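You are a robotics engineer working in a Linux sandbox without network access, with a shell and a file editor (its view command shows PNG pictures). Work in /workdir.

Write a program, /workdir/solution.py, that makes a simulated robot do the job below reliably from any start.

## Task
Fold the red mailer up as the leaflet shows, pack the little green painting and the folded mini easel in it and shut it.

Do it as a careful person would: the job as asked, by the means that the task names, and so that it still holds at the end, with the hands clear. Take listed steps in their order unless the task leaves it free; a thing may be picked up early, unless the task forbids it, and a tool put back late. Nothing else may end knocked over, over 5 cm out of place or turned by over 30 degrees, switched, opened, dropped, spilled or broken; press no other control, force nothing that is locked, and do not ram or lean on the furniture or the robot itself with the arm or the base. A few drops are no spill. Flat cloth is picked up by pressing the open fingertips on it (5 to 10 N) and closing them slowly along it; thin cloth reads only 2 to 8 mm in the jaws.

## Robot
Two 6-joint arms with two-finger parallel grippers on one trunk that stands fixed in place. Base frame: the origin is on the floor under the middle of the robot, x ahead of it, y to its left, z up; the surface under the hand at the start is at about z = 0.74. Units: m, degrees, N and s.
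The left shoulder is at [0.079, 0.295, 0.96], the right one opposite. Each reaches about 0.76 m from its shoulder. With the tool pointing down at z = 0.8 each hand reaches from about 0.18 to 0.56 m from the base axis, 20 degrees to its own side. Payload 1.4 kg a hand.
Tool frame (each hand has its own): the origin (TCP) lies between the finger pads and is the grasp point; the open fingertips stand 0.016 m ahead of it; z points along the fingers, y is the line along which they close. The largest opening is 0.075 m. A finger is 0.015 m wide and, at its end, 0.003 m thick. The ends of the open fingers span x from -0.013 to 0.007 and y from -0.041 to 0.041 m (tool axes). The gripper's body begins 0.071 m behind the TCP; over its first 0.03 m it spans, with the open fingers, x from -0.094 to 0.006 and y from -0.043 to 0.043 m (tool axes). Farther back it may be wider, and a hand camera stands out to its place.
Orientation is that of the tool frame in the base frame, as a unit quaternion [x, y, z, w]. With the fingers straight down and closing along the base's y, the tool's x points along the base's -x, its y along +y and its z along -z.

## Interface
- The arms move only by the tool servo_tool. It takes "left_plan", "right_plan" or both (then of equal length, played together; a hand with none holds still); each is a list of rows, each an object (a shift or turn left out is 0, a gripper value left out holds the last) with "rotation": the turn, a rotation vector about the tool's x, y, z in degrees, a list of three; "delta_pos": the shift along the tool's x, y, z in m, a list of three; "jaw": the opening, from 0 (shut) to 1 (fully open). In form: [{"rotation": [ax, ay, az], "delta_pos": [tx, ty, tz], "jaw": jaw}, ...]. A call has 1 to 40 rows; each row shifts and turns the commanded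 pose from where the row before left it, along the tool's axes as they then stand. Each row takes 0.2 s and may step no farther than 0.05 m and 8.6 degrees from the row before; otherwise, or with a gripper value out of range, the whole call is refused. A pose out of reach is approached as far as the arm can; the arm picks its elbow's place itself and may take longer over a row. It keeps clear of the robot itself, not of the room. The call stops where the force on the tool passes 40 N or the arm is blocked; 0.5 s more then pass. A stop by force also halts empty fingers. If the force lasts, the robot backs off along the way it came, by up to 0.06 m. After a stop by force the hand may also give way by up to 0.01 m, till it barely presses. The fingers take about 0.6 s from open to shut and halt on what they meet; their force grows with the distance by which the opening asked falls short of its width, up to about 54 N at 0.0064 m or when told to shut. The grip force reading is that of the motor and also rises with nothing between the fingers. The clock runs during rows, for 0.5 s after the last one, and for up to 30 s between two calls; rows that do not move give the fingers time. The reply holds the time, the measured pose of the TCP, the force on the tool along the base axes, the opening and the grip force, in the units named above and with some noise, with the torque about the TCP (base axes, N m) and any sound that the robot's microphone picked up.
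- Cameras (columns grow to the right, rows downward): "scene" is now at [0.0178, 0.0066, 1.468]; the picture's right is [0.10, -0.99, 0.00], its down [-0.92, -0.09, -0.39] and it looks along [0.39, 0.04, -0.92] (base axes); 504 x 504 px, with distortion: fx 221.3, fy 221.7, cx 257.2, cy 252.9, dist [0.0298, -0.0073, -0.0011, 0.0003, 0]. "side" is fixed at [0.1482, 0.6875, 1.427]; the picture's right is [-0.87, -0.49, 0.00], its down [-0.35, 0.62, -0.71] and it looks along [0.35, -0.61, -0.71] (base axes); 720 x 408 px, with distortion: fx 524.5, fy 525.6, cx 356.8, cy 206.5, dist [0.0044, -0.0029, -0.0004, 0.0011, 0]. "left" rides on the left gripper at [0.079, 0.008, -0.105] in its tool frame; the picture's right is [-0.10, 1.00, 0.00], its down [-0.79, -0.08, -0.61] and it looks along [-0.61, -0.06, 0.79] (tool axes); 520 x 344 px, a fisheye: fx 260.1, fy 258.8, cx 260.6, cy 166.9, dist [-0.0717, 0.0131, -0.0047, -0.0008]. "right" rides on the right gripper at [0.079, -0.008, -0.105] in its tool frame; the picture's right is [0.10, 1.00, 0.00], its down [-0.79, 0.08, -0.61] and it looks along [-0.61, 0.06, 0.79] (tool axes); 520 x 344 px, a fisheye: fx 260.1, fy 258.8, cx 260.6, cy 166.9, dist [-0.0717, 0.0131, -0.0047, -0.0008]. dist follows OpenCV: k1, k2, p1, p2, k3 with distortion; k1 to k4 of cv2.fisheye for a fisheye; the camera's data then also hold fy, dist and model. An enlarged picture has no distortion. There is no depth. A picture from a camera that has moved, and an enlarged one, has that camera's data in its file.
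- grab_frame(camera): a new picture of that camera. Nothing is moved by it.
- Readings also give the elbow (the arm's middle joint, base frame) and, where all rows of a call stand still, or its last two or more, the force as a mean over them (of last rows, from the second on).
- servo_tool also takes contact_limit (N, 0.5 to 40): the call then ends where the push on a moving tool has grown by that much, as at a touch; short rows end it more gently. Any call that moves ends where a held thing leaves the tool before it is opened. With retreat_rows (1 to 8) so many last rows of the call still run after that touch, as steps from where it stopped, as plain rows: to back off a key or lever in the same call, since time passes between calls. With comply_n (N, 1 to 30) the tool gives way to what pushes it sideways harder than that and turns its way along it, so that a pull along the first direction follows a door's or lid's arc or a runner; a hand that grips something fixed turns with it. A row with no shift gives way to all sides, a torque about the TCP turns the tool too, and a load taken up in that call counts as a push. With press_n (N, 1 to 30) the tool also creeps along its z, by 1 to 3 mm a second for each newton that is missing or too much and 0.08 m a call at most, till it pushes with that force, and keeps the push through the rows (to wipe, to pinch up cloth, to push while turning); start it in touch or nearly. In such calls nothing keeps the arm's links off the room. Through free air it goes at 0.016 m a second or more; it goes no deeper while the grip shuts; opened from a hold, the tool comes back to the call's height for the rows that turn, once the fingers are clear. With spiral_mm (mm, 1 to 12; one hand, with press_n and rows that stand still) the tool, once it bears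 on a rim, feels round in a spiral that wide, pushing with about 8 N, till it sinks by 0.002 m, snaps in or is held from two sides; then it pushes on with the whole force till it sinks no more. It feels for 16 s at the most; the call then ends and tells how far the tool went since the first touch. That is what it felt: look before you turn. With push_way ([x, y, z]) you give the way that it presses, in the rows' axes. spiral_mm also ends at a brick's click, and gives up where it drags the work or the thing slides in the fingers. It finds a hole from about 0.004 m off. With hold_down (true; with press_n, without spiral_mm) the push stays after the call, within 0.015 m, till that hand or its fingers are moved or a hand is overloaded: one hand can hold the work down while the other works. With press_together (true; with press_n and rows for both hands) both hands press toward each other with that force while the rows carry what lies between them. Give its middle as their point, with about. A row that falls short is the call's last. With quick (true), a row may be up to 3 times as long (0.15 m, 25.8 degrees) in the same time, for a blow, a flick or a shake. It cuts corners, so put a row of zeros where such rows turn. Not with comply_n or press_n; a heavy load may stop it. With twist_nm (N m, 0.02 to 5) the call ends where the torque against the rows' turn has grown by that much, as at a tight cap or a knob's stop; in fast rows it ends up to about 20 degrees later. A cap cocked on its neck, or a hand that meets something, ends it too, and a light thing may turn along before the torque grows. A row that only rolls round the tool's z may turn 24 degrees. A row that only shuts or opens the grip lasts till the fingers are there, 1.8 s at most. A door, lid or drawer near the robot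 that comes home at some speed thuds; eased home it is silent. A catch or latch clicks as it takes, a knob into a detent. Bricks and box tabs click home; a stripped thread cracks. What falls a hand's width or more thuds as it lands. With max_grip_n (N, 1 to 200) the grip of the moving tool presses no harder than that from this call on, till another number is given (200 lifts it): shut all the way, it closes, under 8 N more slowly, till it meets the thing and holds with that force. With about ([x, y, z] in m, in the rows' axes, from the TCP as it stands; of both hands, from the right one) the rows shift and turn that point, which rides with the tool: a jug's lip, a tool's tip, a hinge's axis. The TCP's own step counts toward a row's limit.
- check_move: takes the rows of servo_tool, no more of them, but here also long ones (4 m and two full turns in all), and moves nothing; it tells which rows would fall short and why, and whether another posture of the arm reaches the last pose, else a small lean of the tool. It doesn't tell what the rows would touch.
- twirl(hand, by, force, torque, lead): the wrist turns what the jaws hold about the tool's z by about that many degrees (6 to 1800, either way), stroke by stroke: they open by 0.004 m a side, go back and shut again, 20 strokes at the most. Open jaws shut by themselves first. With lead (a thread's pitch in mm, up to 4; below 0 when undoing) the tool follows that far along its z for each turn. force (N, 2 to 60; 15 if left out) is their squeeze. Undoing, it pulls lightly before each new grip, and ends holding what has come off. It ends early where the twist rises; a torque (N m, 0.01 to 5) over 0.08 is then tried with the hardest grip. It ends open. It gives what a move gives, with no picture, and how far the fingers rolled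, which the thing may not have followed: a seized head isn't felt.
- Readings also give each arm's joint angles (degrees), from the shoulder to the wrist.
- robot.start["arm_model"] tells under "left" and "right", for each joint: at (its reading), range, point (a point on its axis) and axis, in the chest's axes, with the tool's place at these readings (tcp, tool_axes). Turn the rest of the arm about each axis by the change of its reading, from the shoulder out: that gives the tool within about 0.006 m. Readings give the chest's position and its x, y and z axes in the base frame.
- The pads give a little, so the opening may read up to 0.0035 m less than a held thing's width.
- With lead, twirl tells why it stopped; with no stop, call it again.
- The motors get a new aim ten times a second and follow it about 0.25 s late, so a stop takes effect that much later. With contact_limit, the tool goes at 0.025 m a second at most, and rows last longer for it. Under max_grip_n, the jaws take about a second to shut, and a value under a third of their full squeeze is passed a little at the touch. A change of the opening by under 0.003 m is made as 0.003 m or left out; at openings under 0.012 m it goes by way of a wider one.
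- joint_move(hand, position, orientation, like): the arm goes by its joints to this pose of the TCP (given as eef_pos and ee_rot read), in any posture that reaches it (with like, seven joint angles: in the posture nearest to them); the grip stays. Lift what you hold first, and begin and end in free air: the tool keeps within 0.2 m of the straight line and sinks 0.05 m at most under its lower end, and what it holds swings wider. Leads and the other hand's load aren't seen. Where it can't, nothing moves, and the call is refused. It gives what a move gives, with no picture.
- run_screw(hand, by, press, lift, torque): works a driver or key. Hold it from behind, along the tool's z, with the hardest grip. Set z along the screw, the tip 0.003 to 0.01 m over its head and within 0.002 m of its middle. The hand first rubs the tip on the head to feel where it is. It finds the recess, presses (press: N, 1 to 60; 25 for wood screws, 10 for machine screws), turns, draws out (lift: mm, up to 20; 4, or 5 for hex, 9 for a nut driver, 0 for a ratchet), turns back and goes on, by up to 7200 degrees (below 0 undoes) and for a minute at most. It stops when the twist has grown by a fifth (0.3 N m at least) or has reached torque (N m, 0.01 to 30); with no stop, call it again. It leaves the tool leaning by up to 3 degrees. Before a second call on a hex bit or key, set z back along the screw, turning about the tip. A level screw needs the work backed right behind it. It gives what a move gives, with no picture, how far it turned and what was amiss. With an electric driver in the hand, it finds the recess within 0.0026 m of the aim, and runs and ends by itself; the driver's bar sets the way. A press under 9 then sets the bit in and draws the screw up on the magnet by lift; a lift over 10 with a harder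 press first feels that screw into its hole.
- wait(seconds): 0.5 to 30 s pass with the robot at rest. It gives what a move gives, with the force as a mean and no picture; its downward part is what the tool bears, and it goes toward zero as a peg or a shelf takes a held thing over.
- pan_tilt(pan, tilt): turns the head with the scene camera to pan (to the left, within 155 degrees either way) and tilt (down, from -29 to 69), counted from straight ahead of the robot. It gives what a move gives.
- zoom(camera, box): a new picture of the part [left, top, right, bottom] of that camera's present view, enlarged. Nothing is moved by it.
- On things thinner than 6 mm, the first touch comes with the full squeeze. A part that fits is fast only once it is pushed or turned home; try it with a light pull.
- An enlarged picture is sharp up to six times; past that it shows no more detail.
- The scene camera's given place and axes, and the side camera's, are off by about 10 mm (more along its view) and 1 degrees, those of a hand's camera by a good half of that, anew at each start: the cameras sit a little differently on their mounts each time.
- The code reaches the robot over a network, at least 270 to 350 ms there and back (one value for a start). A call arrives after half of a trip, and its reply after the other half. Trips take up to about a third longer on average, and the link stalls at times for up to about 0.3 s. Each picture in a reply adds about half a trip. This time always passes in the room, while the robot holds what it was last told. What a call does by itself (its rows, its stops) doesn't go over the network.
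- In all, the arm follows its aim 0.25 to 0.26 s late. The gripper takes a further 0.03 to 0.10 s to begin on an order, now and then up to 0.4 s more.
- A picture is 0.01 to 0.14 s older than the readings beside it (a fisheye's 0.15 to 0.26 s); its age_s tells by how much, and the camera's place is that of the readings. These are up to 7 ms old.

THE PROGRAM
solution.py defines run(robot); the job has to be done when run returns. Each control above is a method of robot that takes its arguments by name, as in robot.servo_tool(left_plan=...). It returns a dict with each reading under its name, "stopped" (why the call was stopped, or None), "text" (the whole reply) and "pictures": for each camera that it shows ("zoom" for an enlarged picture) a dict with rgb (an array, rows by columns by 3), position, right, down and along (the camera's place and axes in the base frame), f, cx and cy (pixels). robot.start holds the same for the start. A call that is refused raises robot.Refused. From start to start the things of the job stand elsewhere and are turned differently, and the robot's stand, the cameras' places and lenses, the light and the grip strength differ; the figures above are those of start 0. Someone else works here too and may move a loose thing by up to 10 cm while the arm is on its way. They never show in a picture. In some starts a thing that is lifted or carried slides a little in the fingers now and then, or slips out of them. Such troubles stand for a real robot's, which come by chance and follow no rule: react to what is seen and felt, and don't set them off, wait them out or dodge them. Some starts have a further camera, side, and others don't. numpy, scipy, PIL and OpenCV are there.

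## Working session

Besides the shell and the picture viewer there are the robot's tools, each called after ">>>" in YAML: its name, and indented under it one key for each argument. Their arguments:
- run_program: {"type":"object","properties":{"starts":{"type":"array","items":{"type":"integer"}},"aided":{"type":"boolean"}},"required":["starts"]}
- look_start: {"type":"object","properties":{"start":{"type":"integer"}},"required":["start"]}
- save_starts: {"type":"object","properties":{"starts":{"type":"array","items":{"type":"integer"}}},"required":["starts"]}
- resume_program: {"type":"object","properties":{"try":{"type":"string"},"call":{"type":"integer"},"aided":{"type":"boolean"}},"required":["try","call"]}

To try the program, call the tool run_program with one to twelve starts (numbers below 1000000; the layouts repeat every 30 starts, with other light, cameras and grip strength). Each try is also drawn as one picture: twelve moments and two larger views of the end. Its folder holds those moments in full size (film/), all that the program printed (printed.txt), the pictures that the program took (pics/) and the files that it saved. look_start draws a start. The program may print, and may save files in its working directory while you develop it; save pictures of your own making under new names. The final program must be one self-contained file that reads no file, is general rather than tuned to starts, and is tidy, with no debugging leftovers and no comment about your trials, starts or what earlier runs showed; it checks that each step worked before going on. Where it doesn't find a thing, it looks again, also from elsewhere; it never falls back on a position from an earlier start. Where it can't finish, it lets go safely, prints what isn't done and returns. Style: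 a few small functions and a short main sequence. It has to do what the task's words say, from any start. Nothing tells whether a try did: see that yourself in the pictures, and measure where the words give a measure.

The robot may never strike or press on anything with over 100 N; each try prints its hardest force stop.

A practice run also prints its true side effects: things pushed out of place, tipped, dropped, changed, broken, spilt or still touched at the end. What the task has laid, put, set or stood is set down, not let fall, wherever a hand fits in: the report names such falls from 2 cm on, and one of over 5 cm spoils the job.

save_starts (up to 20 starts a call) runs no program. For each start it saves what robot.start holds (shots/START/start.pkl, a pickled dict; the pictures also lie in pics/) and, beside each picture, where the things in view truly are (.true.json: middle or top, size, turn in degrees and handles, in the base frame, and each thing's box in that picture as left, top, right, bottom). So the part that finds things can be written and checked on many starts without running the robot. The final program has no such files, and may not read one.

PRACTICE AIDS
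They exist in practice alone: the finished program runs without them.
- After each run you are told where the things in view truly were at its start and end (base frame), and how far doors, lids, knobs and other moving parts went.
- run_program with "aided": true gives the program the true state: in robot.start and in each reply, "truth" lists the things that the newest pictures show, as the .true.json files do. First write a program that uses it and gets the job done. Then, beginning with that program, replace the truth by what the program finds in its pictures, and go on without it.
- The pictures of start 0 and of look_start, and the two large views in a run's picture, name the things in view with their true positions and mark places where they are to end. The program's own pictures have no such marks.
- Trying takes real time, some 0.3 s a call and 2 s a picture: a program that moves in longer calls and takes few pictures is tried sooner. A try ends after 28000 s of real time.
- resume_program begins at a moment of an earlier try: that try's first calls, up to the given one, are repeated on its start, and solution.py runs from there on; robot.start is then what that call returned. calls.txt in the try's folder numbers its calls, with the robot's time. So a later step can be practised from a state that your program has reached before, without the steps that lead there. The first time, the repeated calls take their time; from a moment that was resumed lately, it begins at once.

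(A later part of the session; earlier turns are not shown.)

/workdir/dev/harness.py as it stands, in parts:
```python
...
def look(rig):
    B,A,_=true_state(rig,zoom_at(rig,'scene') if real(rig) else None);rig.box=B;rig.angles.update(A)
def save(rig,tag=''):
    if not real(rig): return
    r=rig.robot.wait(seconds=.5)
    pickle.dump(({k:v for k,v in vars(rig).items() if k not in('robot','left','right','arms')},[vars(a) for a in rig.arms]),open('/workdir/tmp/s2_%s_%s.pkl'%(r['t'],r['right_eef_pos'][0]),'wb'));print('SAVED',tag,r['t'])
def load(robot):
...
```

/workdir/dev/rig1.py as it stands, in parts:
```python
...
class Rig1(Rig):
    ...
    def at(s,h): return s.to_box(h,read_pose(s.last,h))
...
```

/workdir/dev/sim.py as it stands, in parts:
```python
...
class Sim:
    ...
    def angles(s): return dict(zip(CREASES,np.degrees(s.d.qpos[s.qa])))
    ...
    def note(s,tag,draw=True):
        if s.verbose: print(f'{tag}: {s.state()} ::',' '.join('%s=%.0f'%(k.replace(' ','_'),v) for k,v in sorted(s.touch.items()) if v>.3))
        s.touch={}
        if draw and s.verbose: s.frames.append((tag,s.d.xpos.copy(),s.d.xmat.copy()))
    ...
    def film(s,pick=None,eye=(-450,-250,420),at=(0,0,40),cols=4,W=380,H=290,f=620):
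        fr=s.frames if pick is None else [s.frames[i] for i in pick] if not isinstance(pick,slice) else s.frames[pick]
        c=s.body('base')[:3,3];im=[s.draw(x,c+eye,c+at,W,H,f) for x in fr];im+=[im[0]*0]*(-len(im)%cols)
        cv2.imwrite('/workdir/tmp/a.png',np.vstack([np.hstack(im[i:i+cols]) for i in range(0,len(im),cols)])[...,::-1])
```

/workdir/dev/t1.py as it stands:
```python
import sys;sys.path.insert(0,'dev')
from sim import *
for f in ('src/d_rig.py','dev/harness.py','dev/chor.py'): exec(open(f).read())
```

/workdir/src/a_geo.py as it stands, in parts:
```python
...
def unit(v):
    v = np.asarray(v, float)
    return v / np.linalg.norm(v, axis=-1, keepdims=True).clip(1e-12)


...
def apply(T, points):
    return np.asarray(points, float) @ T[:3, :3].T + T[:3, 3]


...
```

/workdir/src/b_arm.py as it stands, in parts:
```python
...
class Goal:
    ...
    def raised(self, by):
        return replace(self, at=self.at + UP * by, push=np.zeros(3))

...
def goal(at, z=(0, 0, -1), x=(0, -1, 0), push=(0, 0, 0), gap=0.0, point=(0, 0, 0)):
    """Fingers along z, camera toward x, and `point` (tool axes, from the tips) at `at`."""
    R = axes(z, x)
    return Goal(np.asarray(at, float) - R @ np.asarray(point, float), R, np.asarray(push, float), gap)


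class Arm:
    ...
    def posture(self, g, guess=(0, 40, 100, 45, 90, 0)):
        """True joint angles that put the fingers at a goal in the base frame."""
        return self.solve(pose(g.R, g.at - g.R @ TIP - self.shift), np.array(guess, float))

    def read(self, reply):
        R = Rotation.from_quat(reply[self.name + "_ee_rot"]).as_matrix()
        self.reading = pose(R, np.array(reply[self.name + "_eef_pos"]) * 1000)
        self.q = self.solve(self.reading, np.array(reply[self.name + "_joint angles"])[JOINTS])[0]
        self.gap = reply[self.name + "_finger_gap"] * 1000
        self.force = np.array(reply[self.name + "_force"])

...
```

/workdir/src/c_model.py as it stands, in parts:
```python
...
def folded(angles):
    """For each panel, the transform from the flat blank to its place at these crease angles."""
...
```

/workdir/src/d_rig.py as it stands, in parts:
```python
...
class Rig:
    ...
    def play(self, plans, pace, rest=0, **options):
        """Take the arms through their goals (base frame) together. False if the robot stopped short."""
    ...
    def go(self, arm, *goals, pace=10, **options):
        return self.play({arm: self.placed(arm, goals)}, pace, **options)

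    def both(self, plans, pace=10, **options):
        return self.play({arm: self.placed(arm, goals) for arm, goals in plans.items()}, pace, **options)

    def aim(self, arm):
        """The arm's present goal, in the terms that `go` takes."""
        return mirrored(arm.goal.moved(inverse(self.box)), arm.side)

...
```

View /workdir/tmp/a.png

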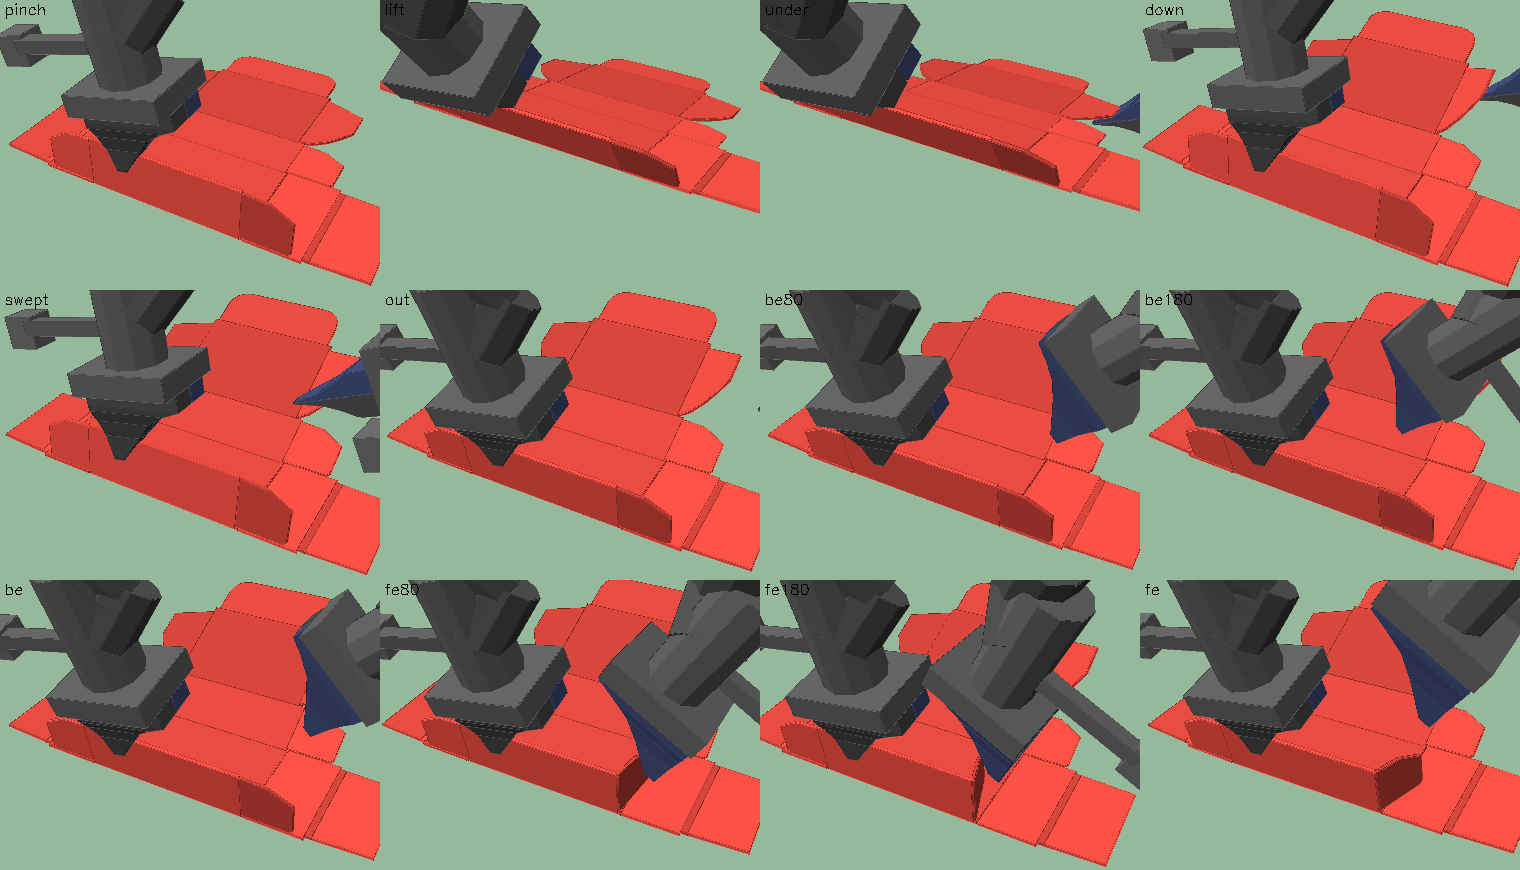

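```bash
cd /workdir && cat dev/e6.py dev/e7.py; cp dev/chor.py dev/chor0.py; cat > dev/chor.py <<'E'
U, V = np.eye(3)[:2]
def on(panel, point, **angles):
    return apply(folded({n: angles.get(n.split()[-1], 0) for n in CREASES})[panel], point)

def park(rig,*arms):
    rig.play({a:[goal((300,-330*a.side,950),x=(-1,0,0),gap=a.goal.gap)] for a in arms},40)

def rise(rig,*arms,z=110):
    rig.both({a:[rig.aim(a).raised(max(0,z-rig.aim(a).at[2]))] for a in arms},pace=30)

def hold_down(rig,arm,u,v):
    g=goal((u,v,2),z=(-.9,0,-1))
    rig.go(arm,g.raised(90),g.raised(20),pace=40);rig.go(arm,g.raised(3),replace(g,push=-22*UP),pace=8)

def swing(hinge,v,a,r,lean,radial=0,along=0,z=0,gap=0.):
    out=U*cos(a)+UP*sin(a);on_=UP*cos(a)-U*sin(a)
    return goal((hinge,v,z)+r*out,(-sin(lean),0,-cos(lean)),push=along*on_-radial*out,point=(0,2+gap/2,0),gap=gap)

def pry(rig,arm,hinge,edge,v,tilt=-5,N=10):
    r=edge-hinge;g=swing(hinge,v,0,r+6,tilt)
    rig.go(arm,g.raised(90),g.raised(20),pace=40)
    rig.go(arm,g.raised(5),replace(g,push=-7*UP),swing(hinge,v,0,r,tilt,13,-7),pace=5)
    rig.go(arm,*[swing(hinge,v,a,r,tilt-.4*a,N,1) for a in range(5,51,5)],pace=8);note(rig,'arc')
    rig.go(arm,swing(hinge,v,45,r+15,-8),swing(hinge,v,15,r+15,10),pace=15)

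def crease_ear(rig,arm,end):
    v=82*end;other=rig.other(arm)
    hold_down(rig,other,35,v)
    pry(rig,arm,85,137,v)
    rig.go(arm,swing(85,v,4,60,25),swing(85,v,6,44,25),*[swing(85,v,a,40,25,z=a/35) for a in range(20,181,20)],swing(85,v,180,40,25,0,4,5),pace=12);note(rig,'flat')
    rig.go(arm,*[swing(85,v,a,40,25,z=5) for a in range(160,59,-25)],pace=25);rise(rig,arm,other);note(rig,'ear','side')

def wedge(at,push=(0,0,0),pitch=25,yaw=22):
    return goal(at,(-cos(pitch)*cos(yaw),cos(pitch)*sin(yaw),-sin(pitch)),(-sin(yaw),-cos(yaw),0),push,point=(-7,-4,-15))

def on_ear(end,a,press=0,back=0):
    p=on('right back ear',(85+44,56.5+46+back,1.4),back=a,ear=90)
    t=np.cross(U,unit((p-(0,56.5,0))*[0,1,1]));n=-np.array([0,cos(a+29),sin(a+29)])
    return wedge((p+(0,13,0))*[1,end,1],(press*n+(2.5*t if press else 0))*[1,end,1])

def crease_wall(rig,arm,end):
    other=rig.other(arm);hold_down(rig,other,20,0)
    g=on_ear(end,0,back=15);rig.go(arm,g.raised(70),g,pace=30)
    rig.go(arm,on_ear(end,0),*[on_ear(end,a,2) for a in range(0,41,10)]);note(rig,'w40')
    rig.go(arm,*[on_ear(end,a,2) for a in range(50,91,10)],on_ear(end,95,4));note(rig,'w95','side')
    rig.go(arm,*[on_ear(end,a) for a in range(80,29,-10)],pace=15);rise(rig,arm,other);note(rig,'wall')
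E
cat > tmp/x.py <<'E'
exec(open('dev/t1.py').read())
s=Sim((385,0,-90));rig=load(s);L,R=rig.left,rig.right
park(rig,L,R)
try:
    crease_ear(rig,R,1);crease_ear(rig,R,-1);crease_wall(rig,R,1);crease_wall(rig,R,-1)
except Failed as e: print(e)
s.film(eye=(-450,-250,420))
E
python3 tmp/x.py
```

```text
def run(robot):
    g=Rig1(robot)
    PT=(0,3,16)
    rep=lambda t:g.show(f"{t} {g.tip('right',PT)} {g.last['right_force']}")
    v=178;e=127;h=77.5
    L=lambda z,u=-50,v=110:tool([u,v,z],[.6,0.2*(v>0),-1],[0,-1,0])
    R=lambda u,z,t=0,v=v,l=0:tool([u,v,z],[-cs(t)[1],0.55 if t<30 else l,-cs(t)[0]],[0,-1,0],PT)
    g.go2({'left':L(30),'right':R(e+6,40,-8)},jaw={'left':0,'right':0});g.go('left',[L(5),(L(2),[0,0,-20])],step=.006)
    g.look('a','scene',(40,130,0),.14,update=True)
    g.go('right',[R(e+5,8,-8),(R(e+5,2,-8),[0,0,-7]),(R(e,2,-8),[-13,0,-7])],step=.004);rep('pre')
    A=lambda a,r,t=5:R(h+r*cs(a)[0],2+r*cs(a)[1],t)
    g.go('right',[(A(a,e-h,-8-.4*a),[-8*cs(a)[0],0,-8*cs(a)[1]]) for a in range(5,51,5)],step=.008);o=rep('arc')
    g.go('right',[A(45,e-h+15,-8),R(e+15,25,58),R(e+5,8,58)]);o=rep('rel')
    g.go('left',[L(15),L(15,-50,-45),L(5,-50,-45),(L(2,-50,-45),[0,0,-20])],step=.02)
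    g.save()
    g.go('right',[R(92,6,58)],step=.01);rep('in')
    g.go('right',[R(92,15,58)],step=.01);rep('up')
    g.go('right',[R(92,30,58,172)],step=.01);rep('up')
    g.go('right',[R(92,50,58,165)],step=.01);rep('up')
    robot.grab_frame(camera='side')
    g.go('right',[R(65,40,58,165)],step=.01);rep('up')
    W=lambda a,r:R(65,r*cs(a)[1]+4,58,56.5+r*cs(a)[0]+6)
    for a0,a1 in ((25,45),(45,70),(70,90),(90,15)):
        g.go('right',[W(a,105) for a in np.linspace(a0,a1,6)]);rep(a1)
        robot.grab_frame(camera='side');g.look('a','scene',(0,130,0),.14)
    g.save()
def pry(g,h,v,e,hg,key,tilt=-8,N=6,down=7,follow=0,step=.008,lean=0,jaw=0,top=50):
    k=SIGN[h];o='left' if h=='right' else 'right'
    PT=(0,3*k,16)
    L=lambda z:tool([-40*k,v*.6,z],[.6*k,0,-1],[0,-1,0])
    R=lambda u,z,t=tilt:tool([u*k,v,z],[-k*cs(t)[1],lean,-cs(t)[0]],[0,-1,0],PT)
    g.go2({o:L(25),h:R(e+6,30)},jaw={o:0,h:jaw},step=.045)
    g.go2({o:[L(5),(L(2),[0,0,-20])],h:[R(e+5,6),(R(e+5,0),[0,0,-down])]},step=.008);z0=g.tip(h,PT)[2]
    g.go(h,[(R(e,0),[-k*(N+down*.7),0,-down])],step=.004);t=g.tip(h,PT)
    A=lambda a,r:R(hg+r*cs(a)[0],r*cs(a)[1],tilt-follow*a)
    s=''
    for b in (10,20,35,50):
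        g.go(h,[(A(a,e-hg),[-k*N*cs(a)[0],0,-N*cs(a)[1]]) for a in range(b-5-5*(b>20),b+1,5)],step=step)
        th=truth_of(g.last).get(key,{'now':-9})['now'];tt=g.tip(h,PT)
        s+=' %.0f(%.1f)'%(th,(tt[2]-z0-1.4)*cs(th)[0]-(abs(tt[0])-abs(t[0])+e-hg)*cs(th)[1])
    g.go(h,[A(45,e-hg+15)]);g.go2({h:R(e+15,60),o:L(40)})
    print(key[11:],dict(tilt=tilt,N=N,down=down,follow=follow,step=step,lean=lean),'z0',z0,'pre',t,s,'rest',truth_of(g.last).get(key,{'now':-9})['now'])
SETS={366:[dict(follow=.5),dict(follow=.5,N=3),dict(follow=.5),dict(follow=.5,tilt=0),dict(follow=.5,tilt=0,lean=.3),dict(follow=.7,N=9)],
374:[dict(follow=.5,step=.03),dict(follow=.5,lean=.3),dict(follow=.5,tilt=-15,N=9),dict(follow=.25,N=9),dict(follow=.5,lean=.1,N=9),dict(follow=.5,jaw=1,tilt=-3)],
397:[dict(follow=.5,down=12),dict(follow=.5,lean=.3,N=9),dict(follow=.7),dict(follow=.5,lean=-.2),dict(follow=.5,lean=.3,down=4),dict(follow=.5,lean=.3)]}
SETS[374][5]=dict(follow=.5,tilt=-3,N=12)
def run(robot):
    g=Rig1(robot);S=iter(list(SETS.values())[ticket()%3]);g.calib()
    for h in ('right','left'):
        for v,e,hg,key in ((-80,137,85,'front ear'),(80,137,85,'back ear'),(0,210.5,154,'inner wall')):
            g.look('','scene',(70*SIGN[h],0,0),.17,update=True)
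            try: pry(g,h,v,e,hg,f'red mailer {h} {key}',**next(S))
            except RuntimeError as ex: print(ex);return

def ticket():
    import os
    for i in range(100):
        try: os.mkdir(f'/workdir/tmp/ticket{i}');return i
        except FileExistsError: pass
the right hand cannot reach [ 467. -120.  781.]Traceback (most recent call last):
  File "/workdir/tmp/x.py", line 7, in <module>
    s.film(eye=(-450,-250,420))
    ~~~~~~^^^^^^^^^^^^^^^^^^^^^
  File "/workdir/dev/sim.py", line 142, in film
    c=s.body('base')[:3,3];im=[s.draw(x,c+eye,c+at,W,H,f) for x in fr];im+=[im[0]*0]*(-len(im)%cols)
                                                                            ~~^^^
IndexError: list index out of range
```

View /workdir/tmp/a.png

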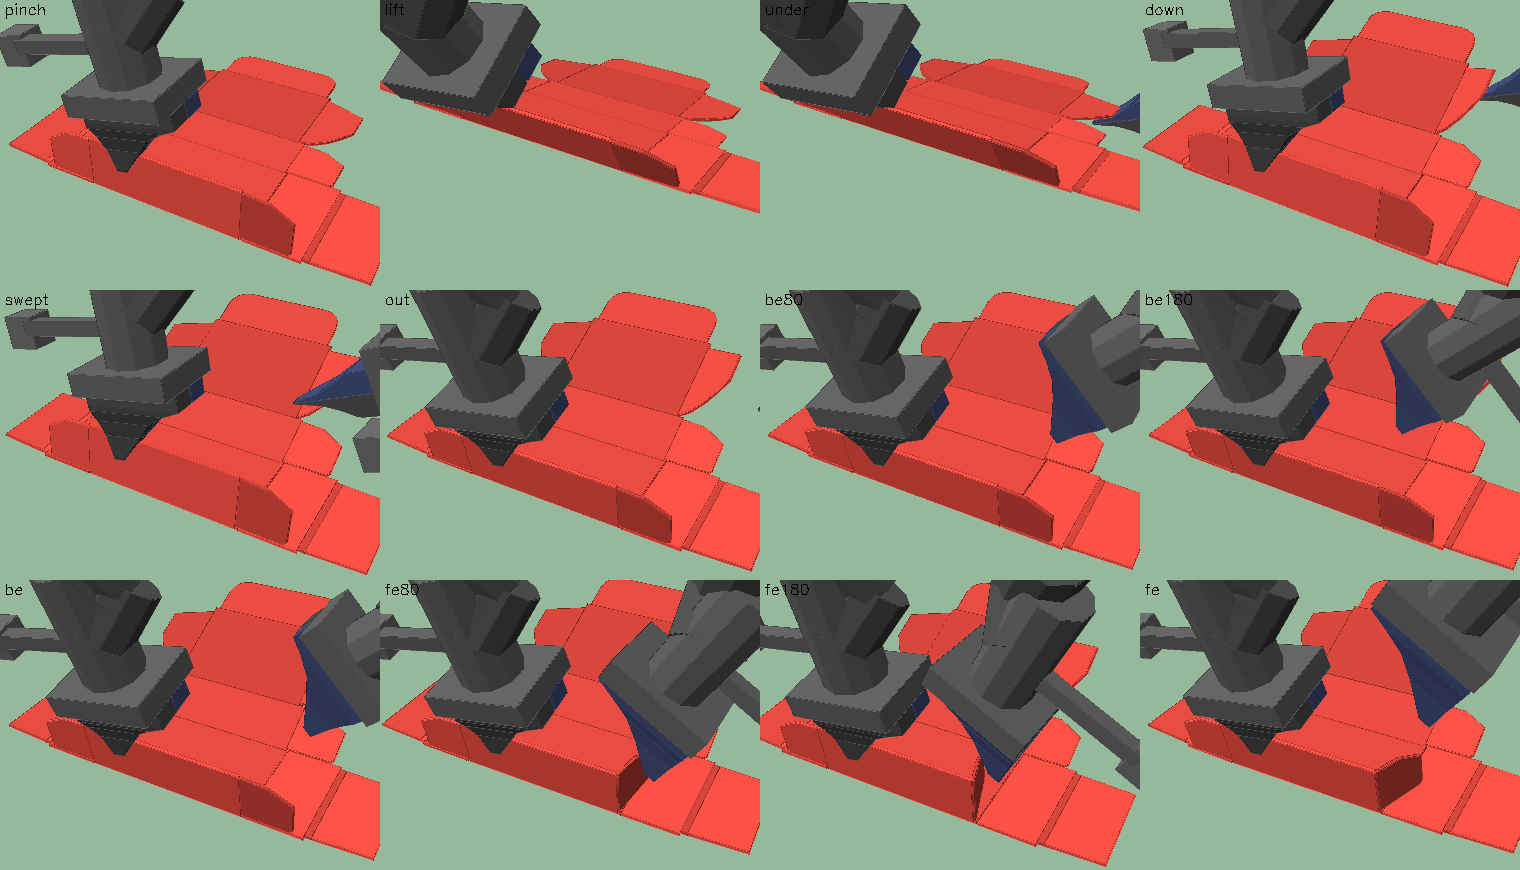

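```bash
cd /workdir && python3 - <<'E'
s=open('dev/chor.py').read()
s=s.replace("(-sin(lean),0,-cos(lean)),push=along","(-sin(lean),max(v,0)/300,-cos(lean)),push=along")
open('dev/chor.py','w').write(s)
E
python3 tmp/x.py
```

```text
arc: box 385 0 -0 y-90 t0 rbe=47 :: L.a0|back=21 L.b0|back=5 R.a0|right_back_ear=15 R.a0|table=30 R.b0|table=2
flat: box 385 0 -0 y-90 t0 rbe=176 :: L.a0|back=21 L.b0|back=5 R.a0|right_back_ear=8 R.b0|right_back_ear=10
ear: box 384 9 -0 y-90 t0 rbe=93 :: L.a0|back=22 L.b0|back=5 R.a0|right_back_ear=2 R.b0|right_back_ear=9
arc: box 385 9 -0 y-90 t0 rfe=45 rbe=93 :: L.a0|front=22 L.b0|front=10 R.a0|right_front_ear=10 R.a0|table=27 R.b0|table=0
flat: box 385 9 -0 y-90 t0 rfe=175 rbe=93 :: L.a0|front=22 L.b0|front=10 R.a0|right_front_ear=9 R.b0|right_front_ear=5
ear: box 384 17 -0 y-91 t0 rfe=93 rbe=93 :: L.a0|front=22 L.b0|front=10 R.a0|right_front_ear=2 R.b0|right_front_ear=2
w40: box 384 17 -0 y-91 t0 back=30 rfe=93 rbe=90 :: L.a0|base=26 R.b0|right_back_ear=5
w95: box 383 17 -0 y-92 t0 back=44 rfe=93 rbe=92 :: L.a0|base=28 L.b0|base=1 L.plate|left_back_ear=13 R.b0|right_back_ear=20
wall: box 382 30 -0 y-93 t0 back=16 rfe=93 rbe=93 :: L.a0|base=26 L.b0|base=2 L.plate|left_back_ear=12 R.b0|right_back_ear=20
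the right hand cannot reach [254. -68. 783.]
```

```bash
cd /workdir && cat > tmp/r.py <<'E'
exec(open('dev/t1.py').read())
a=Arm('right',pickle.load(open('/workdir/shots/14/start.pkl','rb')))
for pitch in (15,25,35,45):
  for yaw in (0,10,20):
    d=(sin(yaw)*cos(pitch),cos(yaw)*cos(pitch),-sin(pitch))
    print(pitch,yaw,[a.posture(goal((X,-70,783),d,(-cos(yaw),sin(yaw),0))) for X in (262,290)])
E
python3 tmp/r.py | sed 's/array//g;s/np.//g'
```

```text
15 0 [(([ 12.3,  47. , 148.5, -54. ,  19.3,  40.2]), True_), (([ 11.1,  46.6, 141.7, -44. ,  18.6,  37.2]), True_)]
15 10 [(([ 12.8,  54.6, 156.7, -86.6,  27.1,  58.4]), True_), (([ 11.4,  51.8, 151. , -76.5,  25.9,  56.5]), True_)]
15 20 [(([ 15.1,  62.8, 165. , -88. ,  37.8,  69.7]), False_), (([ 13.2,  58.6, 157.9, -88. ,  36. ,  68.4]), False_)]
25 0 [(([ 14.7,  36. , 147.8, -32.4,  28.8,  31.9]), True_), (([ 13.3,  37.5, 140.6, -24.4,  28.1,  29.2]), True_)]
25 10 [(([ 15.4,  38.5, 157.5, -58.6,  35. ,  48.3]), True_), (([ 13.7,  38.2, 151. , -49.9,  33.9,  46.1]), True_)]
25 20 [(([ 17.7,  44.6, 164.8, -82.1,  44.2,  61.3]), True_), (([ 15.5,  41.8, 159. , -72. ,  42.5,  59.4]), True_)]
35 0 [(([ 18.1,  28.1, 146.1, -18.2,  38.9,  29.7]), True_), (([ 16.4,  30.8, 138.9, -11.7,  38.2,  27.2]), True_)]
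35 10 [(([ 18.9,  26.8, 155.3, -36.8,  44.2,  43.9]), True_), (([ 16.9,  28.7, 148.6, -30.1,  43.1,  41.5]), True_)]
35 20 [(([ 21.2,  27.8, 163.2, -54.2,  51.9,  56.8]), True_), (([ 18.7,  28.4, 156.8, -46.9,  50.3,  54.4]), True_)]
45 0 [(([ 22.3,  22.5, 143.2,  -6.6,  49.1,  30.1]), True_), (([ 20.2,  26.1, 136.2,  -1.4,  48.4,  27.5]), True_)]
45 10 [(([ 23.2,  19.5, 151.2, -19.3,  53.7,  42.7]), True_), (([ 20.8,  22.7, 144.5, -14.4,  52.6,  40.1]), True_)]
45 20 [(([ 25.2,  17.4, 158.3, -31. ,  60.1,  54.9]), True_), (([ 22.4,  20.2, 151.9, -26.1,  58.5,  52.3]), True_)]
```

```bash
cd /workdir && python3 - <<'E'
s=open('dev/chor.py').read()
s=s.replace("""def rise(rig,*arms,z=110):
""","""def rise(rig,*arms,z=110):
    rig.both({a:[rig.aim(a).raised(4)] for a in arms},pace=7)
""")
s=s.replace("""def hold_down(rig,arm,u,v):
    g=goal((u,v,2),z=(-.9,0,-1))""","""def hold_down(rig,arm,u,v):
    g=goal((u,v,2),z=(-.6,0,-1),x=U) if v==0 else goal((u,v,2),z=(-.7,0,-1))""")
s=s.replace("pitch=25,yaw=22","pitch=30,yaw=18")
s+='''
def front_grip(a=90,gap=0.,r=32,push=(0,0,0)):
    return goal(on('front',(40,-56.5-r,1.4),front=a),(-.25,cos(a),-sin(a)),U,push,gap)

def pinch_front(rig,arm):
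    a=rig.angles['front']
    def at(r,gap): return replace(front_grip(a,gap,r),R=front_grip(max(a,55)).R)
    rig.go(arm,at(75,30).raised(50),pace=40);rig.go(arm,at(75,30),at(32,30),pace=15);rig.go(arm,at(32,0),rest=3)
    rig.go(arm,*[front_grip(b) for b in (60,75,89)],front_grip(89,push=-10*UP))

def hold_ears(rig,arm):
    a=rig.angles['back'];g=on_ear(1,a-12);rig.go(arm,g.raised(50),g,pace=30)
    rig.go(arm,*[on_ear(1,b,2) for b in np.linspace(a,88,6)]);note(rig,'drag','side',r=130)
    rig.go(arm,wedge((85,0,50),(-2,0,-16)),pace=5);note(rig,'press','side',r=130)

def let_go_front(rig,arm):
    rig.go(arm,front_grip(89),front_grip(89,25),front_grip(89,25,110),pace=15)

def lip(rig,arm):
    other=rig.other(arm);hold_down(rig,other,0,0);pry(rig,arm,154,210.5,0);rise(rig,arm,other);note(rig,'lip')

def crease_side(rig,arm):
    other=rig.other(arm);hold_down(rig,other,0,0);pry(rig,arm,154,210.5,0);note(rig,'lip')
    rig.go(arm,swing(88.2,0,1,130,35),swing(88.2,0,1.5,108,35),*[swing(88.2,0,a,100,35,z=2) for a in (8,20,35,50,65,80,90,100)],pace=12);note(rig,'side up','side')
    rig.go(arm,*[swing(88.2,0,a,100,35) for a in (80,60,40)],swing(88.2,0,35,150,35),pace=25);rise(rig,arm,other);note(rig,'side')
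'''
open('dev/chor.py','w').write(s)
E
sed -i 's/^    crease_ear.*/    for f,*a in ((crease_ear,R,1),(crease_ear,R,-1),(crease_ear,L,1),(crease_ear,L,-1),(lip,L),(crease_wall,R,1),(crease_wall,R,-1),(crease_side,R),(pinch_front,R),(hold_ears,L),(let_go_front,R)): look(rig);f(rig,*a)\n    note(rig,"end")/; s/s.film(/s.film(slice(-12,None),/' tmp/x.py; python3 tmp/x.py | cut -c1-230
```

```text
arc: box 385 0 -0 y-90 t0 rbe=48 :: L.a0|back=21 L.b0|back=5 R.a0|right_back_ear=13 R.a0|table=30 R.b0|table=2
flat: box 385 0 -0 y-90 t0 rbe=176 :: L.a0|back=21 L.b0|back=5 R.a0|right_back_ear=8 R.b0|right_back_ear=10
ear: box 385 0 -0 y-90 t0 rbe=93 :: L.a0|back=22 L.b0|back=5 R.a0|right_back_ear=2 R.b0|right_back_ear=9
arc: box 386 0 -0 y-90 t0 rfe=50 rbe=93 :: L.a0|front=25 L.b0|front=8 R.a0|right_front_ear=12 R.a0|table=27
flat: box 386 0 -0 y-90 t0 rfe=176 rbe=93 :: L.a0|front=25 L.b0|front=8 R.a0|right_front_ear=8 R.b0|right_front_ear=7
ear: box 386 0 -0 y-90 t0 rfe=93 rbe=93 :: L.a0|front=25 L.b0|front=8 R.a0|right_front_ear=1 R.b0|right_front_ear=6
arc: box 391 -24 -0 y-96 t0 rfe=93 rbe=132 :: L.a0|table=1 L.b0|left_outer=5 L.b0|table=34 R.a0|back=6 R.b0|back=16 R.b2|right_back_ear=63
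flat: box 391 -24 -0 y-96 t0 rfe=93 rbe=132 :: L.a0|back=10 R.a0|back=3 R.b0|back=12 R.b2|right_back_ear=12
ear: box 390 -28 -0 y-96 t0 rfe=93 rbe=93 :: L.a0|back=2 R.a0|back=3 R.b0|back=12 R.b2|right_back_ear=11 R.plate|right_back_ear=3
arc: box 385 -54 -0 y-89 t0 rfe=106 rbe=93 :: L.a0|left_inner=4 L.a0|left_top=13 L.a0|table=5 L.b0|left_inner=13 L.b0|left_outer=4 L.b0|table=37 R.a0|front=68 R.b0|front=95 R.b2|right_front_ear=63 R.plate|right_front_ear=21
flat: box 385 -54 -0 y-89 t0 rfe=106 rbe=93 :: L.a0|front=5 L.a0|left_front_ear=4 R.a0|front=7 R.b0|front=18 R.plate|right_front_ear=3
ear: box 383 -56 -0 y-89 t0 rfe=93 rbe=93 :: R.a0|front=7 R.b0|front=18 R.plate|right_front_ear=3
arc: box 383 -56 -0 y-89 t0 rfe=93 rbe=93 lt=8 li=40 :: L.b0|left_inner=12 L.b0|table=25 R.a0|base=19 R.b0|base=19
lip: box 383 -56 -0 y-89 t0 rfe=93 rbe=93 li=16 :: L.b0|left_inner=8 R.a0|base=19 R.b0|base=19
w40: box 383 -55 -0 y-89 t0 back=36 rfe=93 rbe=94 li=16 :: !arms=21 L.a0|base=26 L.a3|R.a0=11 L.b0|base=27 L.b3|R.a0=28 L.b3|R.b0=23 L.plate|R.b3=56 R.b0|right_back_ear=4
w95: box 383 -55 -0 y-89 t0 back=87 rfe=93 rbe=104 li=16 :: L.a0|base=26 L.b0|base=27 R.b0|right_back_ear=15
wall: box 382 -55 -0 y-89 t0 back=39 rfe=93 rbe=93 li=16 :: L.a0|base=27 L.b0|base=28 R.b0|right_back_ear=14
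w40: box 382 -55 -0 y-89 t0 front=31 back=39 rfe=96 rbe=93 li=16 :: L.a0|base=25 L.b0|base=25 R.b0|right_front_ear=8
w95: box 382 -55 -0 y-89 t0 front=86 back=39 rfe=102 rbe=93 li=16 :: L.a0|base=18 L.b0|base=19 R.b0|right_front_ear=15
wall: box 382 -55 -0 y-89 t0 front=42 back=39 rfe=93 rbe=93 li=16 :: L.a0|base=24 L.b0|base=24 R.b0|right_front_ear=13
arc: box 382 -55 -0 y-89 t0 front=42 back=39 rfe=93 rbe=93 rt=8 ri=40 li=16 :: L.a0|base=19 L.b0|base=19 R.a0|right_inner=19 R.a0|table=25
lip: box 382 -55 -0 y-89 t0 front=42 back=39 rfe=93 rbe=93 ri=16 li=16 :: L.a0|base=19 L.b0|base=19 R.a0|right_inner=8
side up: box 383 -48 -0 y-89 t0 front=42 back=39 rfe=93 rbe=93 ro=27 rt=13 ri=18 li=16 :: L.a0|base=62 L.b0|base=61 R.a0|painting=21 R.a0|right_inner=10 R.b0|painting=34
side: box 383 -48 -0 y-89 t0 front=42 back=39 rfe=93 rbe=93 ro=27 rt=13 ri=18 li=16 :: L.a0|base=23 L.b0|base=23
drag: box 380 -48 -0 y-88 t0 front=90 back=39 rfe=93 rbe=93 ro=27 rt=13 ri=18 li=16 :: !arms=44 L.plate|R.link3=44 L.plate|R.link4=41 R.a0|front=91 R.a1|front=26 R.b0|front=94 R.b1|front=37
press: box 380 -48 -0 y-88 t0 front=89 back=39 rfe=93 rbe=93 ro=27 rt=13 ri=18 li=16 :: R.a0|front=75 R.a1|front=23 R.b0|front=59 R.b1|front=23
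end: box 404 -46 -0 y-87 t0 front=44 back=39 rfe=93 rbe=93 ro=27 rt=13 ri=18 li=16 :: R.a0|front=70 R.a1|front=25 R.b0|front=57 R.b1|front=21
```

```bash
cd /workdir && python3 - <<'E'
s=open('dev/chor.py').read()
a=s.index('def rise');b=s.index('def swing')
s=s[:a]+'''def rise(rig,*arms,z=120):
    rig.both({a:[rig.aim(a).raised(4)] for a in arms},pace=7)
    up={a:rig.aim(a).raised(max(0,z-rig.aim(a).at[2])) for a in arms}
    rig.both({a:[g,goal((210,-30,170),(-.3,0,-1),gap=g.gap)] for a,g in up.items()},pace=40)

def hold_down(rig,arm,u,v):
    g=goal((u,v,2),z=(-.6,0,-1),x=U) if v==0 else goal((u,v,2),z=(-.55,0,-1))
    rig.go(arm,g.raised(90),g.raised(20),pace=40);rig.go(arm,g.raised(3),replace(g,push=-22*UP),pace=8)

'''+s[b:]
s=s.replace("hold_down(rig,other,35,v)","hold_down(rig,other,8,v)").replace("hold_down(rig,other,20,0)","hold_down(rig,other,35,0)")
s=s.replace("front_grip(89,25),front_grip(89,25,110),pace=15)","front_grip(89,8),front_grip(89,8,75),pace=12);rise(rig,arm)")
open('dev/chor.py','w').write(s)
E
python3 tmp/x.py | cut -c1-230 | sed 's/[LR].[ab]0|\(base\|table\|back\|front\)=[0-9]* \?//g'
```

```text
arc: box 385 0 -0 y-90 t0 rbe=47 :: !arms=4 R.a0|right_back_ear=12 
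flat: box 385 0 -0 y-90 t0 rbe=176 :: R.a0|right_back_ear=8 R.b0|right_back_ear=10
ear: box 385 0 -0 y-90 t0 rbe=93 :: R.a0|right_back_ear=2 R.b0|right_back_ear=9
arc: box 386 0 -0 y-90 t0 rfe=50 rbe=93 :: !arms=13 R.a0|right_front_ear=13 
flat: box 386 -0 -0 y-90 t0 rfe=176 rbe=93 :: R.a0|right_front_ear=8 R.b0|right_front_ear=8
ear: box 386 0 -0 y-90 t0 rfe=93 rbe=93 :: R.a0|right_front_ear=1 R.b0|right_front_ear=6
arc: box 386 -0 -0 y-90 t0 rfe=93 rbe=93 lbe=47 :: !arms=4 L.b0|left_back_ear=15 
flat: box 386 -0 -0 y-90 t0 rfe=93 rbe=93 lbe=176 :: L.a0|left_back_ear=10 L.b0|left_back_ear=8 
ear: box 386 -0 -0 y-90 t0 rfe=93 rbe=93 lbe=93 :: L.a0|left_back_ear=9 L.b0|left_back_ear=2 
arc: box 386 0 -0 y-90 t0 rfe=93 rbe=93 lfe=50 lbe=93 :: !arms=13 L.b0|left_front_ear=14 
flat: box 387 0 -0 y-90 t0 rfe=93 rbe=93 lfe=176 lbe=93 :: L.a0|left_front_ear=8 L.b0|left_front_ear=8 
ear: box 386 0 -0 y-90 t0 rfe=93 rbe=93 lfe=93 lbe=93 :: L.a0|left_front_ear=6 L.b0|left_front_ear=1 
arc: box 386 -0 -0 y-90 t0 rfe=93 rbe=93 lfe=93 lbe=93 lt=8 li=40 :: L.b0|left_inner=12 
lip: box 386 -0 -0 y-90 t0 rfe=93 rbe=93 lfe=93 lbe=93 li=16 :: L.b0|left_inner=8 
w40: box 386 -0 -0 y-90 t0 back=34 rfe=93 rbe=94 lfe=93 lbe=93 li=16 :: R.b0|right_back_ear=5
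w95: box 386 -0 -0 y-90 t0 back=75 rfe=93 rbe=103 lfe=93 lbe=93 li=16 :: R.a2|right_wing=4 R.b0|right_back_ear=17
wall: box 386 -0 -0 y-90 t0 back=32 rfe=93 rbe=93 lfe=93 lbe=93 li=16 :: R.a2|right_wing=3 R.b0|right_back_ear=16
w40: box 386 -0 -0 y-90 t0 back=32 rfe=93 rbe=93 lfe=93 lbe=93 li=16 :: R.b0|right_front_ear=8
w95: box 386 -0 -0 y-90 t0 back=32 rfe=93 rbe=93 lfe=93 lbe=93 li=16 :: 
wall: box 386 -0 -0 y-90 t0 back=32 rfe=93 rbe=93 lfe=93 lbe=93 li=16 :: 
arc: box 386 0 -0 y-90 t0 back=32 rfe=93 rbe=93 rt=8 ri=40 lfe=93 lbe=93 li=16 :: R.a0|right_inner=18 
lip: box 386 0 -0 y-90 t0 back=32 rfe=93 rbe=93 ri=16 lfe=93 lbe=93 li=16 :: R.a0|right_inner=8
side up: box 386 -0 -0 y-90 t0 back=32 rfe=93 rbe=93 ro=80 rt=13 ri=36 lfe=93 lbe=93 li=16 :: R.a0|right_inner=12
side: box 386 -0 -0 y-90 t0 back=32 rfe=93 rbe=93 ro=38 ri=16 lfe=93 lbe=93 li=16 :: R.a0|right_inner=3
drag: box 379 -5 -0 y-85 t0 back=63 rfe=93 rbe=93 ro=38 ri=16 lfe=93 lbe=95 li=16 :: L.a0|left_back_ear=13 L.b2|left_wing=1 L.b3|left_wing=1 
press: box 373 -4 -0 y-88 t0 back=92 rfe=93 rbe=93 ro=38 ri=16 lfe=93 lbe=89 li=16 :: L.a0|left_back_ear=25 L.b2|left_wing=10
end: box 373 -4 1 y-88 t0 back=92 rfe=93 rbe=93 ro=38 ri=16 lfe=93 lbe=89 li=16 :: L.a0|left_back_ear=20 L.b1|left_wing=2
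```

```bash
cd /workdir && python3 - <<'E'
s=open('dev/chor.py').read()
a=s.index('def wedge');b=s.index('def crease_wall')
s=s[:a]+'''def wedge(at,push=(0,0,0),pitch=20,yaw=25):
    return goal(at,(-cos(pitch)*cos(yaw),cos(pitch)*sin(yaw),-sin(pitch)),(-sin(yaw),-cos(yaw),0),push,point=(-7,-4,-15))

def on_ear(end,a,press=0,back=0):
    s=np.interp(a,(30,90),(14,10))
    p=on('right back ear',(137-.873*s,98+.489*s+back,1.4),back=a,ear=90)
    t=np.cross(U,unit((p-(0,56.5,0))*[0,1,1]));n=-np.array([0,cos(a+29),sin(a+29)])
    return wedge((p+(0,13,0))*[1,end,1],(press*n+(2.5*t if press else 0))*[1,end,1],*((20,25) if end>0 else (32,20)))

'''+s[b:]
open('dev/chor.py','w').write(s)
E
cat > tmp/x.py <<'E'
exec(open('dev/t1.py').read())
A={n:91 for n in CREASES if 'ear' in n};A['left inner']=12
s=Sim((385,0,-90),A);rig=load(s);L,R=rig.left,rig.right
park(rig,L,R)
print(wedge((0,0,0)).R)
try:
    for f,*a in ((crease_wall,R,1),(crease_wall,R,-1),(crease_side,R),(pinch_front,R),(hold_ears,L),(let_go_front,R)): look(rig);f(rig,*a)
    note(rig,"end")
except Failed as e: print(e)
s.film([1,3,4,8,10,11,12],eye=(-450,250,320),f=800)
E
cat > px <<'E'
#!/bin/sh
python3 ${1:-tmp/x.py} | sed 's/[LR].[ab][01]|\(base\|table\|back\|front\)=[0-9]* \?//g' | cut -c1-260
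E
chmod +x px; ./px
```

```text
[[-0.4 -0.3 -0.9]
 [-0.9  0.1  0.4]
 [ 0.   0.9 -0.3]]
w40: box 385 -0 -0 y-90 t0 back=32 rfe=91 rbe=94 lfe=91 lbe=91 li=12 :: R.b0|right_back_ear=6
w95: box 385 -0 -0 y-90 t0 back=77 rfe=91 rbe=99 lfe=91 lbe=91 li=12 :: R.b0|right_back_ear=15
wall: box 385 -0 -0 y-90 t0 back=33 rfe=91 rbe=91 lfe=91 lbe=91 li=12 :: R.b0|right_back_ear=14
w40: box 385 -0 -0 y-90 t0 front=26 back=33 rfe=94 rbe=91 lfe=91 lbe=91 li=12 :: R.b0|right_front_ear=10
w95: box 385 -0 -0 y-90 t0 front=85 back=33 rfe=100 rbe=91 lfe=91 lbe=91 li=12 :: R.b0|right_front_ear=14
wall: box 385 -0 -0 y-90 t0 front=42 back=33 rfe=91 rbe=91 lfe=91 lbe=91 li=12 :: R.b0|right_front_ear=13
arc: box 385 -0 -0 y-90 t0 front=42 back=33 rfe=91 rbe=91 rt=8 ri=40 lfe=91 lbe=91 li=12 :: R.a0|right_inner=17 
lip: box 385 -0 -0 y-90 t0 front=42 back=33 rfe=91 rbe=91 ri=16 lfe=91 lbe=91 li=12 :: R.a0|right_inner=9
side up: box 385 -0 -0 y-90 t0 front=42 back=33 rfe=91 rbe=91 ro=78 rt=15 ri=37 lfe=91 lbe=91 li=12 :: R.a0|right_inner=12
side: box 385 -0 -0 y-90 t0 front=42 back=33 rfe=91 rbe=91 ro=37 rt=3 ri=16 lfe=91 lbe=91 li=12 :: R.a0|right_inner=5
drag: box 386 1 -0 y-89 t0 front=89 back=73 rfe=91 rbe=91 ro=37 rt=3 ri=16 lfe=91 lbe=95 li=12 :: L.a0|left_back_ear=12 
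press: box 386 1 -0 y-89 t0 front=89 back=92 rfe=91 rbe=91 ro=37 rt=3 ri=16 lfe=91 lbe=90 li=12 :: L.a0|left_back_ear=18 
end: box 386 1 -0 y-88 t0 front=82 back=85 rfe=91 rbe=91 ro=37 rt=3 ri=16 lfe=93 lbe=93 li=12 :: L.a0|left_back_ear=15 L.a0|left_front_ear=9 
```

View /workdir/tmp/a.png

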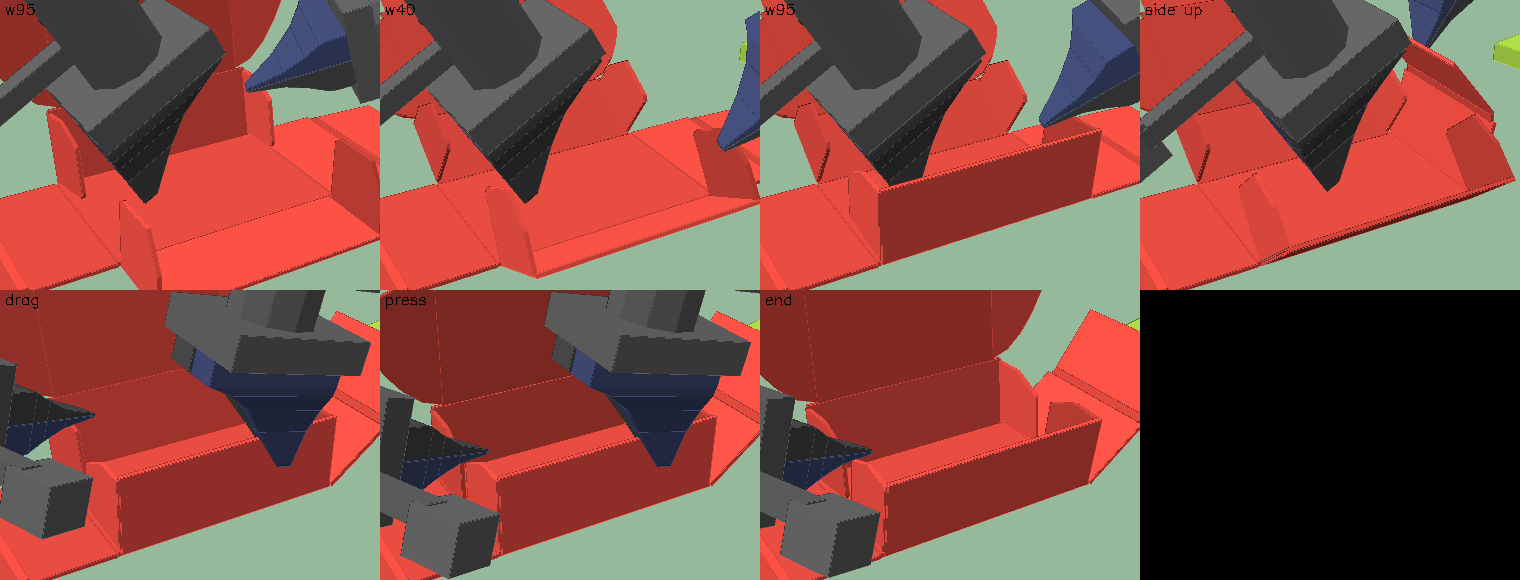

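```bash
cd /workdir && python3 - <<'E'
s=open('dev/chor.py').read()
a=s.index('def hold_ears');b=s.index('def let_go_front')
s=s[:a]+'''def hold_ears(rig,arm):
    def at(a,press): return wedge(on('right back ear',(137,98,1.4),back=a,ear=90)+(0,0,max(0,a-60)/5),(0,-press/3,-press))
    a=rig.angles['back'];g=at(a,0);rig.go(arm,g.raised(50),g.raised(12),pace=30)
    rig.go(arm,*[at(b,3) for b in np.linspace(a,90,6)],pace=7);note(rig,'drag','side',r=130)
    rig.go(arm,wedge((85,0,50),(0,-7,-9)),wedge((85,0,50),(0,-7,-16)),wedge((85,0,50),(-1,0,-18)),pace=5);note(rig,'press','side',r=130)

'''+s[b:]
s=s.replace("return wedge((p+(0,13,0))*","return wedge((p+(0,13,max(0,a-55)*.35))*")
s=s.replace("hold_down(rig,other,8,v)","hold_down(rig,other,8 if rig.angles[other.name+(' back ear' if end>0 else ' front ear')]>10 else 25,v)").replace("z=(-.55,0,-1))","z=(-.65,0,-1))")
open('dev/chor.py','w').write(s)
E
./px | tail -3
cat > dev/f1.py <<'E'
def run(robot):
    rig=load(robot);L,R=rig.left,rig.right
    for f,*a in ((crease_ear,R,1),(crease_ear,R,-1),(crease_ear,L,1),(crease_ear,L,-1),(lip,L)): look(rig);f(rig,*a);save(rig)
E
./mk2 dev/f1.py
```

```text
drag: box 388 2 -0 y-89 t0 front=88 back=86 rfe=91 rbe=91 ro=37 rt=6 ri=16 lfe=91 lbe=92 li=12 :: L.a0|left_back_ear=5 
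press: box 385 1 -0 y-90 t0 front=89 back=39 rfe=91 rbe=91 ro=37 rt=6 ri=16 lfe=90 lbe=91 li=12 :: L.a0|left_back_ear=7 L.a0|left_front_ear=22 
end: box 377 0 -0 y-89 t0 front=45 back=39 rfe=91 rbe=91 ro=37 rt=6 ri=16 lfe=91 lbe=91 li=12 :: L.a0|left_front_ear=21 
```

>>> resume_program:
  try: "009_start14"
  call: 28
  aided: true

```text
start 14: the program crashed; ended at 58 s after 0 calls; force stops 0; side effects: none; picture: runs/033_start14/film.png
truly, at the start (base frame, m): red mailer middle [0.397, 0.016, 0.741], turned -98.0 degrees; little green painting middle [0.405, -0.271, 0.748], turned 179.0 degrees; red mailer inside top [0.401, 0.016, 0.743], turned -98.0 degrees; folded mini easel middle [0.51, -0.235, 0.749], turned -61.0 degrees; drain hopper middle [0.335, 0.54, 0.765], turned -90.0 degrees; red mailer right inner wall middle [0.37, -0.165, 0.741], turned to 0.0 degrees (shut 90.0, open 0.0); catch beaker middle [0.335, 0.315, 0.775], turned -90.0 degrees; red mailer right wall top middle [0.375, -0.133, 0.741], turned to 0.0 degrees (shut 90.0, open 0.0); thumb nut middle [0.431, 0.315, 0.757], turned -90.0 degrees; red mailer right outer wall middle [0.38, -0.1, 0.741], turned to -0.0 degrees (shut 90.0, open 0.0); thumb nut middle [0.483, 0.315, 0.757], turned -90.0 degrees; spacer tube middle [0.529, 0.315, 0.787], turned -90.0 degrees; red mailer right back ear middle [0.465, -0.104, 0.741], turned to 0.0 degrees (shut 90.0, open 0.0); red mailer right front ear middle [0.297, -0.08, 0.741], turned to -0.0 degrees (shut 90.0, open 0.0); peg board middle [0.505, 0.315, 0.753], turned -90.0 degrees; spacer tube middle [0.579, 0.315, 0.787], turned -90.0 degrees
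truly, at the end (base frame, m): red mailer middle [0.397, 0.016, 0.741], turned -98.0 degrees; little green painting middle [0.405, -0.271, 0.748], turned 179.0 degrees; red mailer inside top [0.401, 0.016, 0.743], turned -98.0 degrees; folded mini easel middle [0.51, -0.235, 0.749], turned -61.0 degrees; catch beaker middle [0.335, 0.315, 0.775], turned -90.0 degrees; thumb nut middle [0.431, 0.315, 0.757], turned -90.0 degrees; thumb nut middle [0.483, 0.315, 0.757], turned -90.0 degrees; red mailer right inner wall middle [0.37, -0.165, 0.741], turned to 0.0 degrees (shut 90.0, open 0.0); red mailer left inner wall middle [0.423, 0.198, 0.741], turned to 0.0 degrees (shut 90.0, open 0.0); spacer tube middle [0.529, 0.315, 0.787], turned -90.0 degrees; drain hopper middle [0.335, 0.54, 0.765], turned -90.0 degrees; red mailer left front ear middle [0.329, 0.137, 0.741], turned to -0.0 degrees (shut 90.0, open 0.0); peg board middle [0.505, 0.315, 0.753], turned -90.0 degrees; red mailer left wall top middle [0.419, 0.166, 0.741], turned to 0.0 degrees (shut 90.0, open 0.0); red mailer right wall top middle [0.375, -0.133, 0.741], turned to 0.0 degrees (shut 90.0, open 0.0); red mailer left outer wall middle [0.414, 0.133, 0.741], turned to -0.0 degrees (shut 90.0, open 0.0)
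truly, parts that move: red mailer right inner wall turns from 90 (shut) to 0 (open) degrees: 0 at the start, 0 to 0 on the way, 0 at the end; red mailer right wall top turns from 90 (shut) to 0 (open) degrees: 0 at the start, 0 to 0 on the way, 0 at the end; red mailer right outer wall turns from 90 (shut) to 0 (open) degrees: -0 at the start, -0 to -0 on the way, -0 at the end; red mailer right back ear turns from 90 (shut) to 0 (open) degrees: 0 at the start, 0 to 0 on the way, 0 at the end; red mailer right front ear turns from 90 (shut) to 0 (open) degrees: -0 at the start, -0 to -0 on the way, -0 at the end; red mailer left inner wall turns from 90 (shut) to 0 (open) degrees: 0 at the start, 0 to 0 on the way, 0 at the end; red mailer left front ear turns from 90 (shut) to 0 (open) degrees: -0 at the start, -0 to -0 on the way, -0 at the end; red mailer left wall top turns from 90 (shut) to 0 (open) degrees: 0 at the start, 0 to 0 on the way, 0 at the end
Traceback (most recent call last):
  File "solution.py", line 447, in run
    rig=load(robot);L,R=rig.left,rig.right
  File "solution.py", line 360, in load
    if not real(rig): look(rig);return rig
                      ~~~~^^^^^
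  File "solution.py", line 351, in look
    B,A,_=true_state(rig,zoom_at(rig,'scene') if real(rig) else None);rig.box=B;rig.angles.update(A)
          ~~~~~~~~~~^^^^^^^^^^^^^^^^^^^^^^^^^^^^^^^^^^^^^^^^^^^^^^^^^
  File "solution.py", line 340, in true_state
    B=rig.robot.body('base');return planar(*B[:2,3],np.degrees(np.arctan2(B[1,0],B[0,0])),740),rig.robot.angles(),0
TypeError: Robot.__getattr__.<locals>.call() takes 0 positional arguments but 1 was given
```

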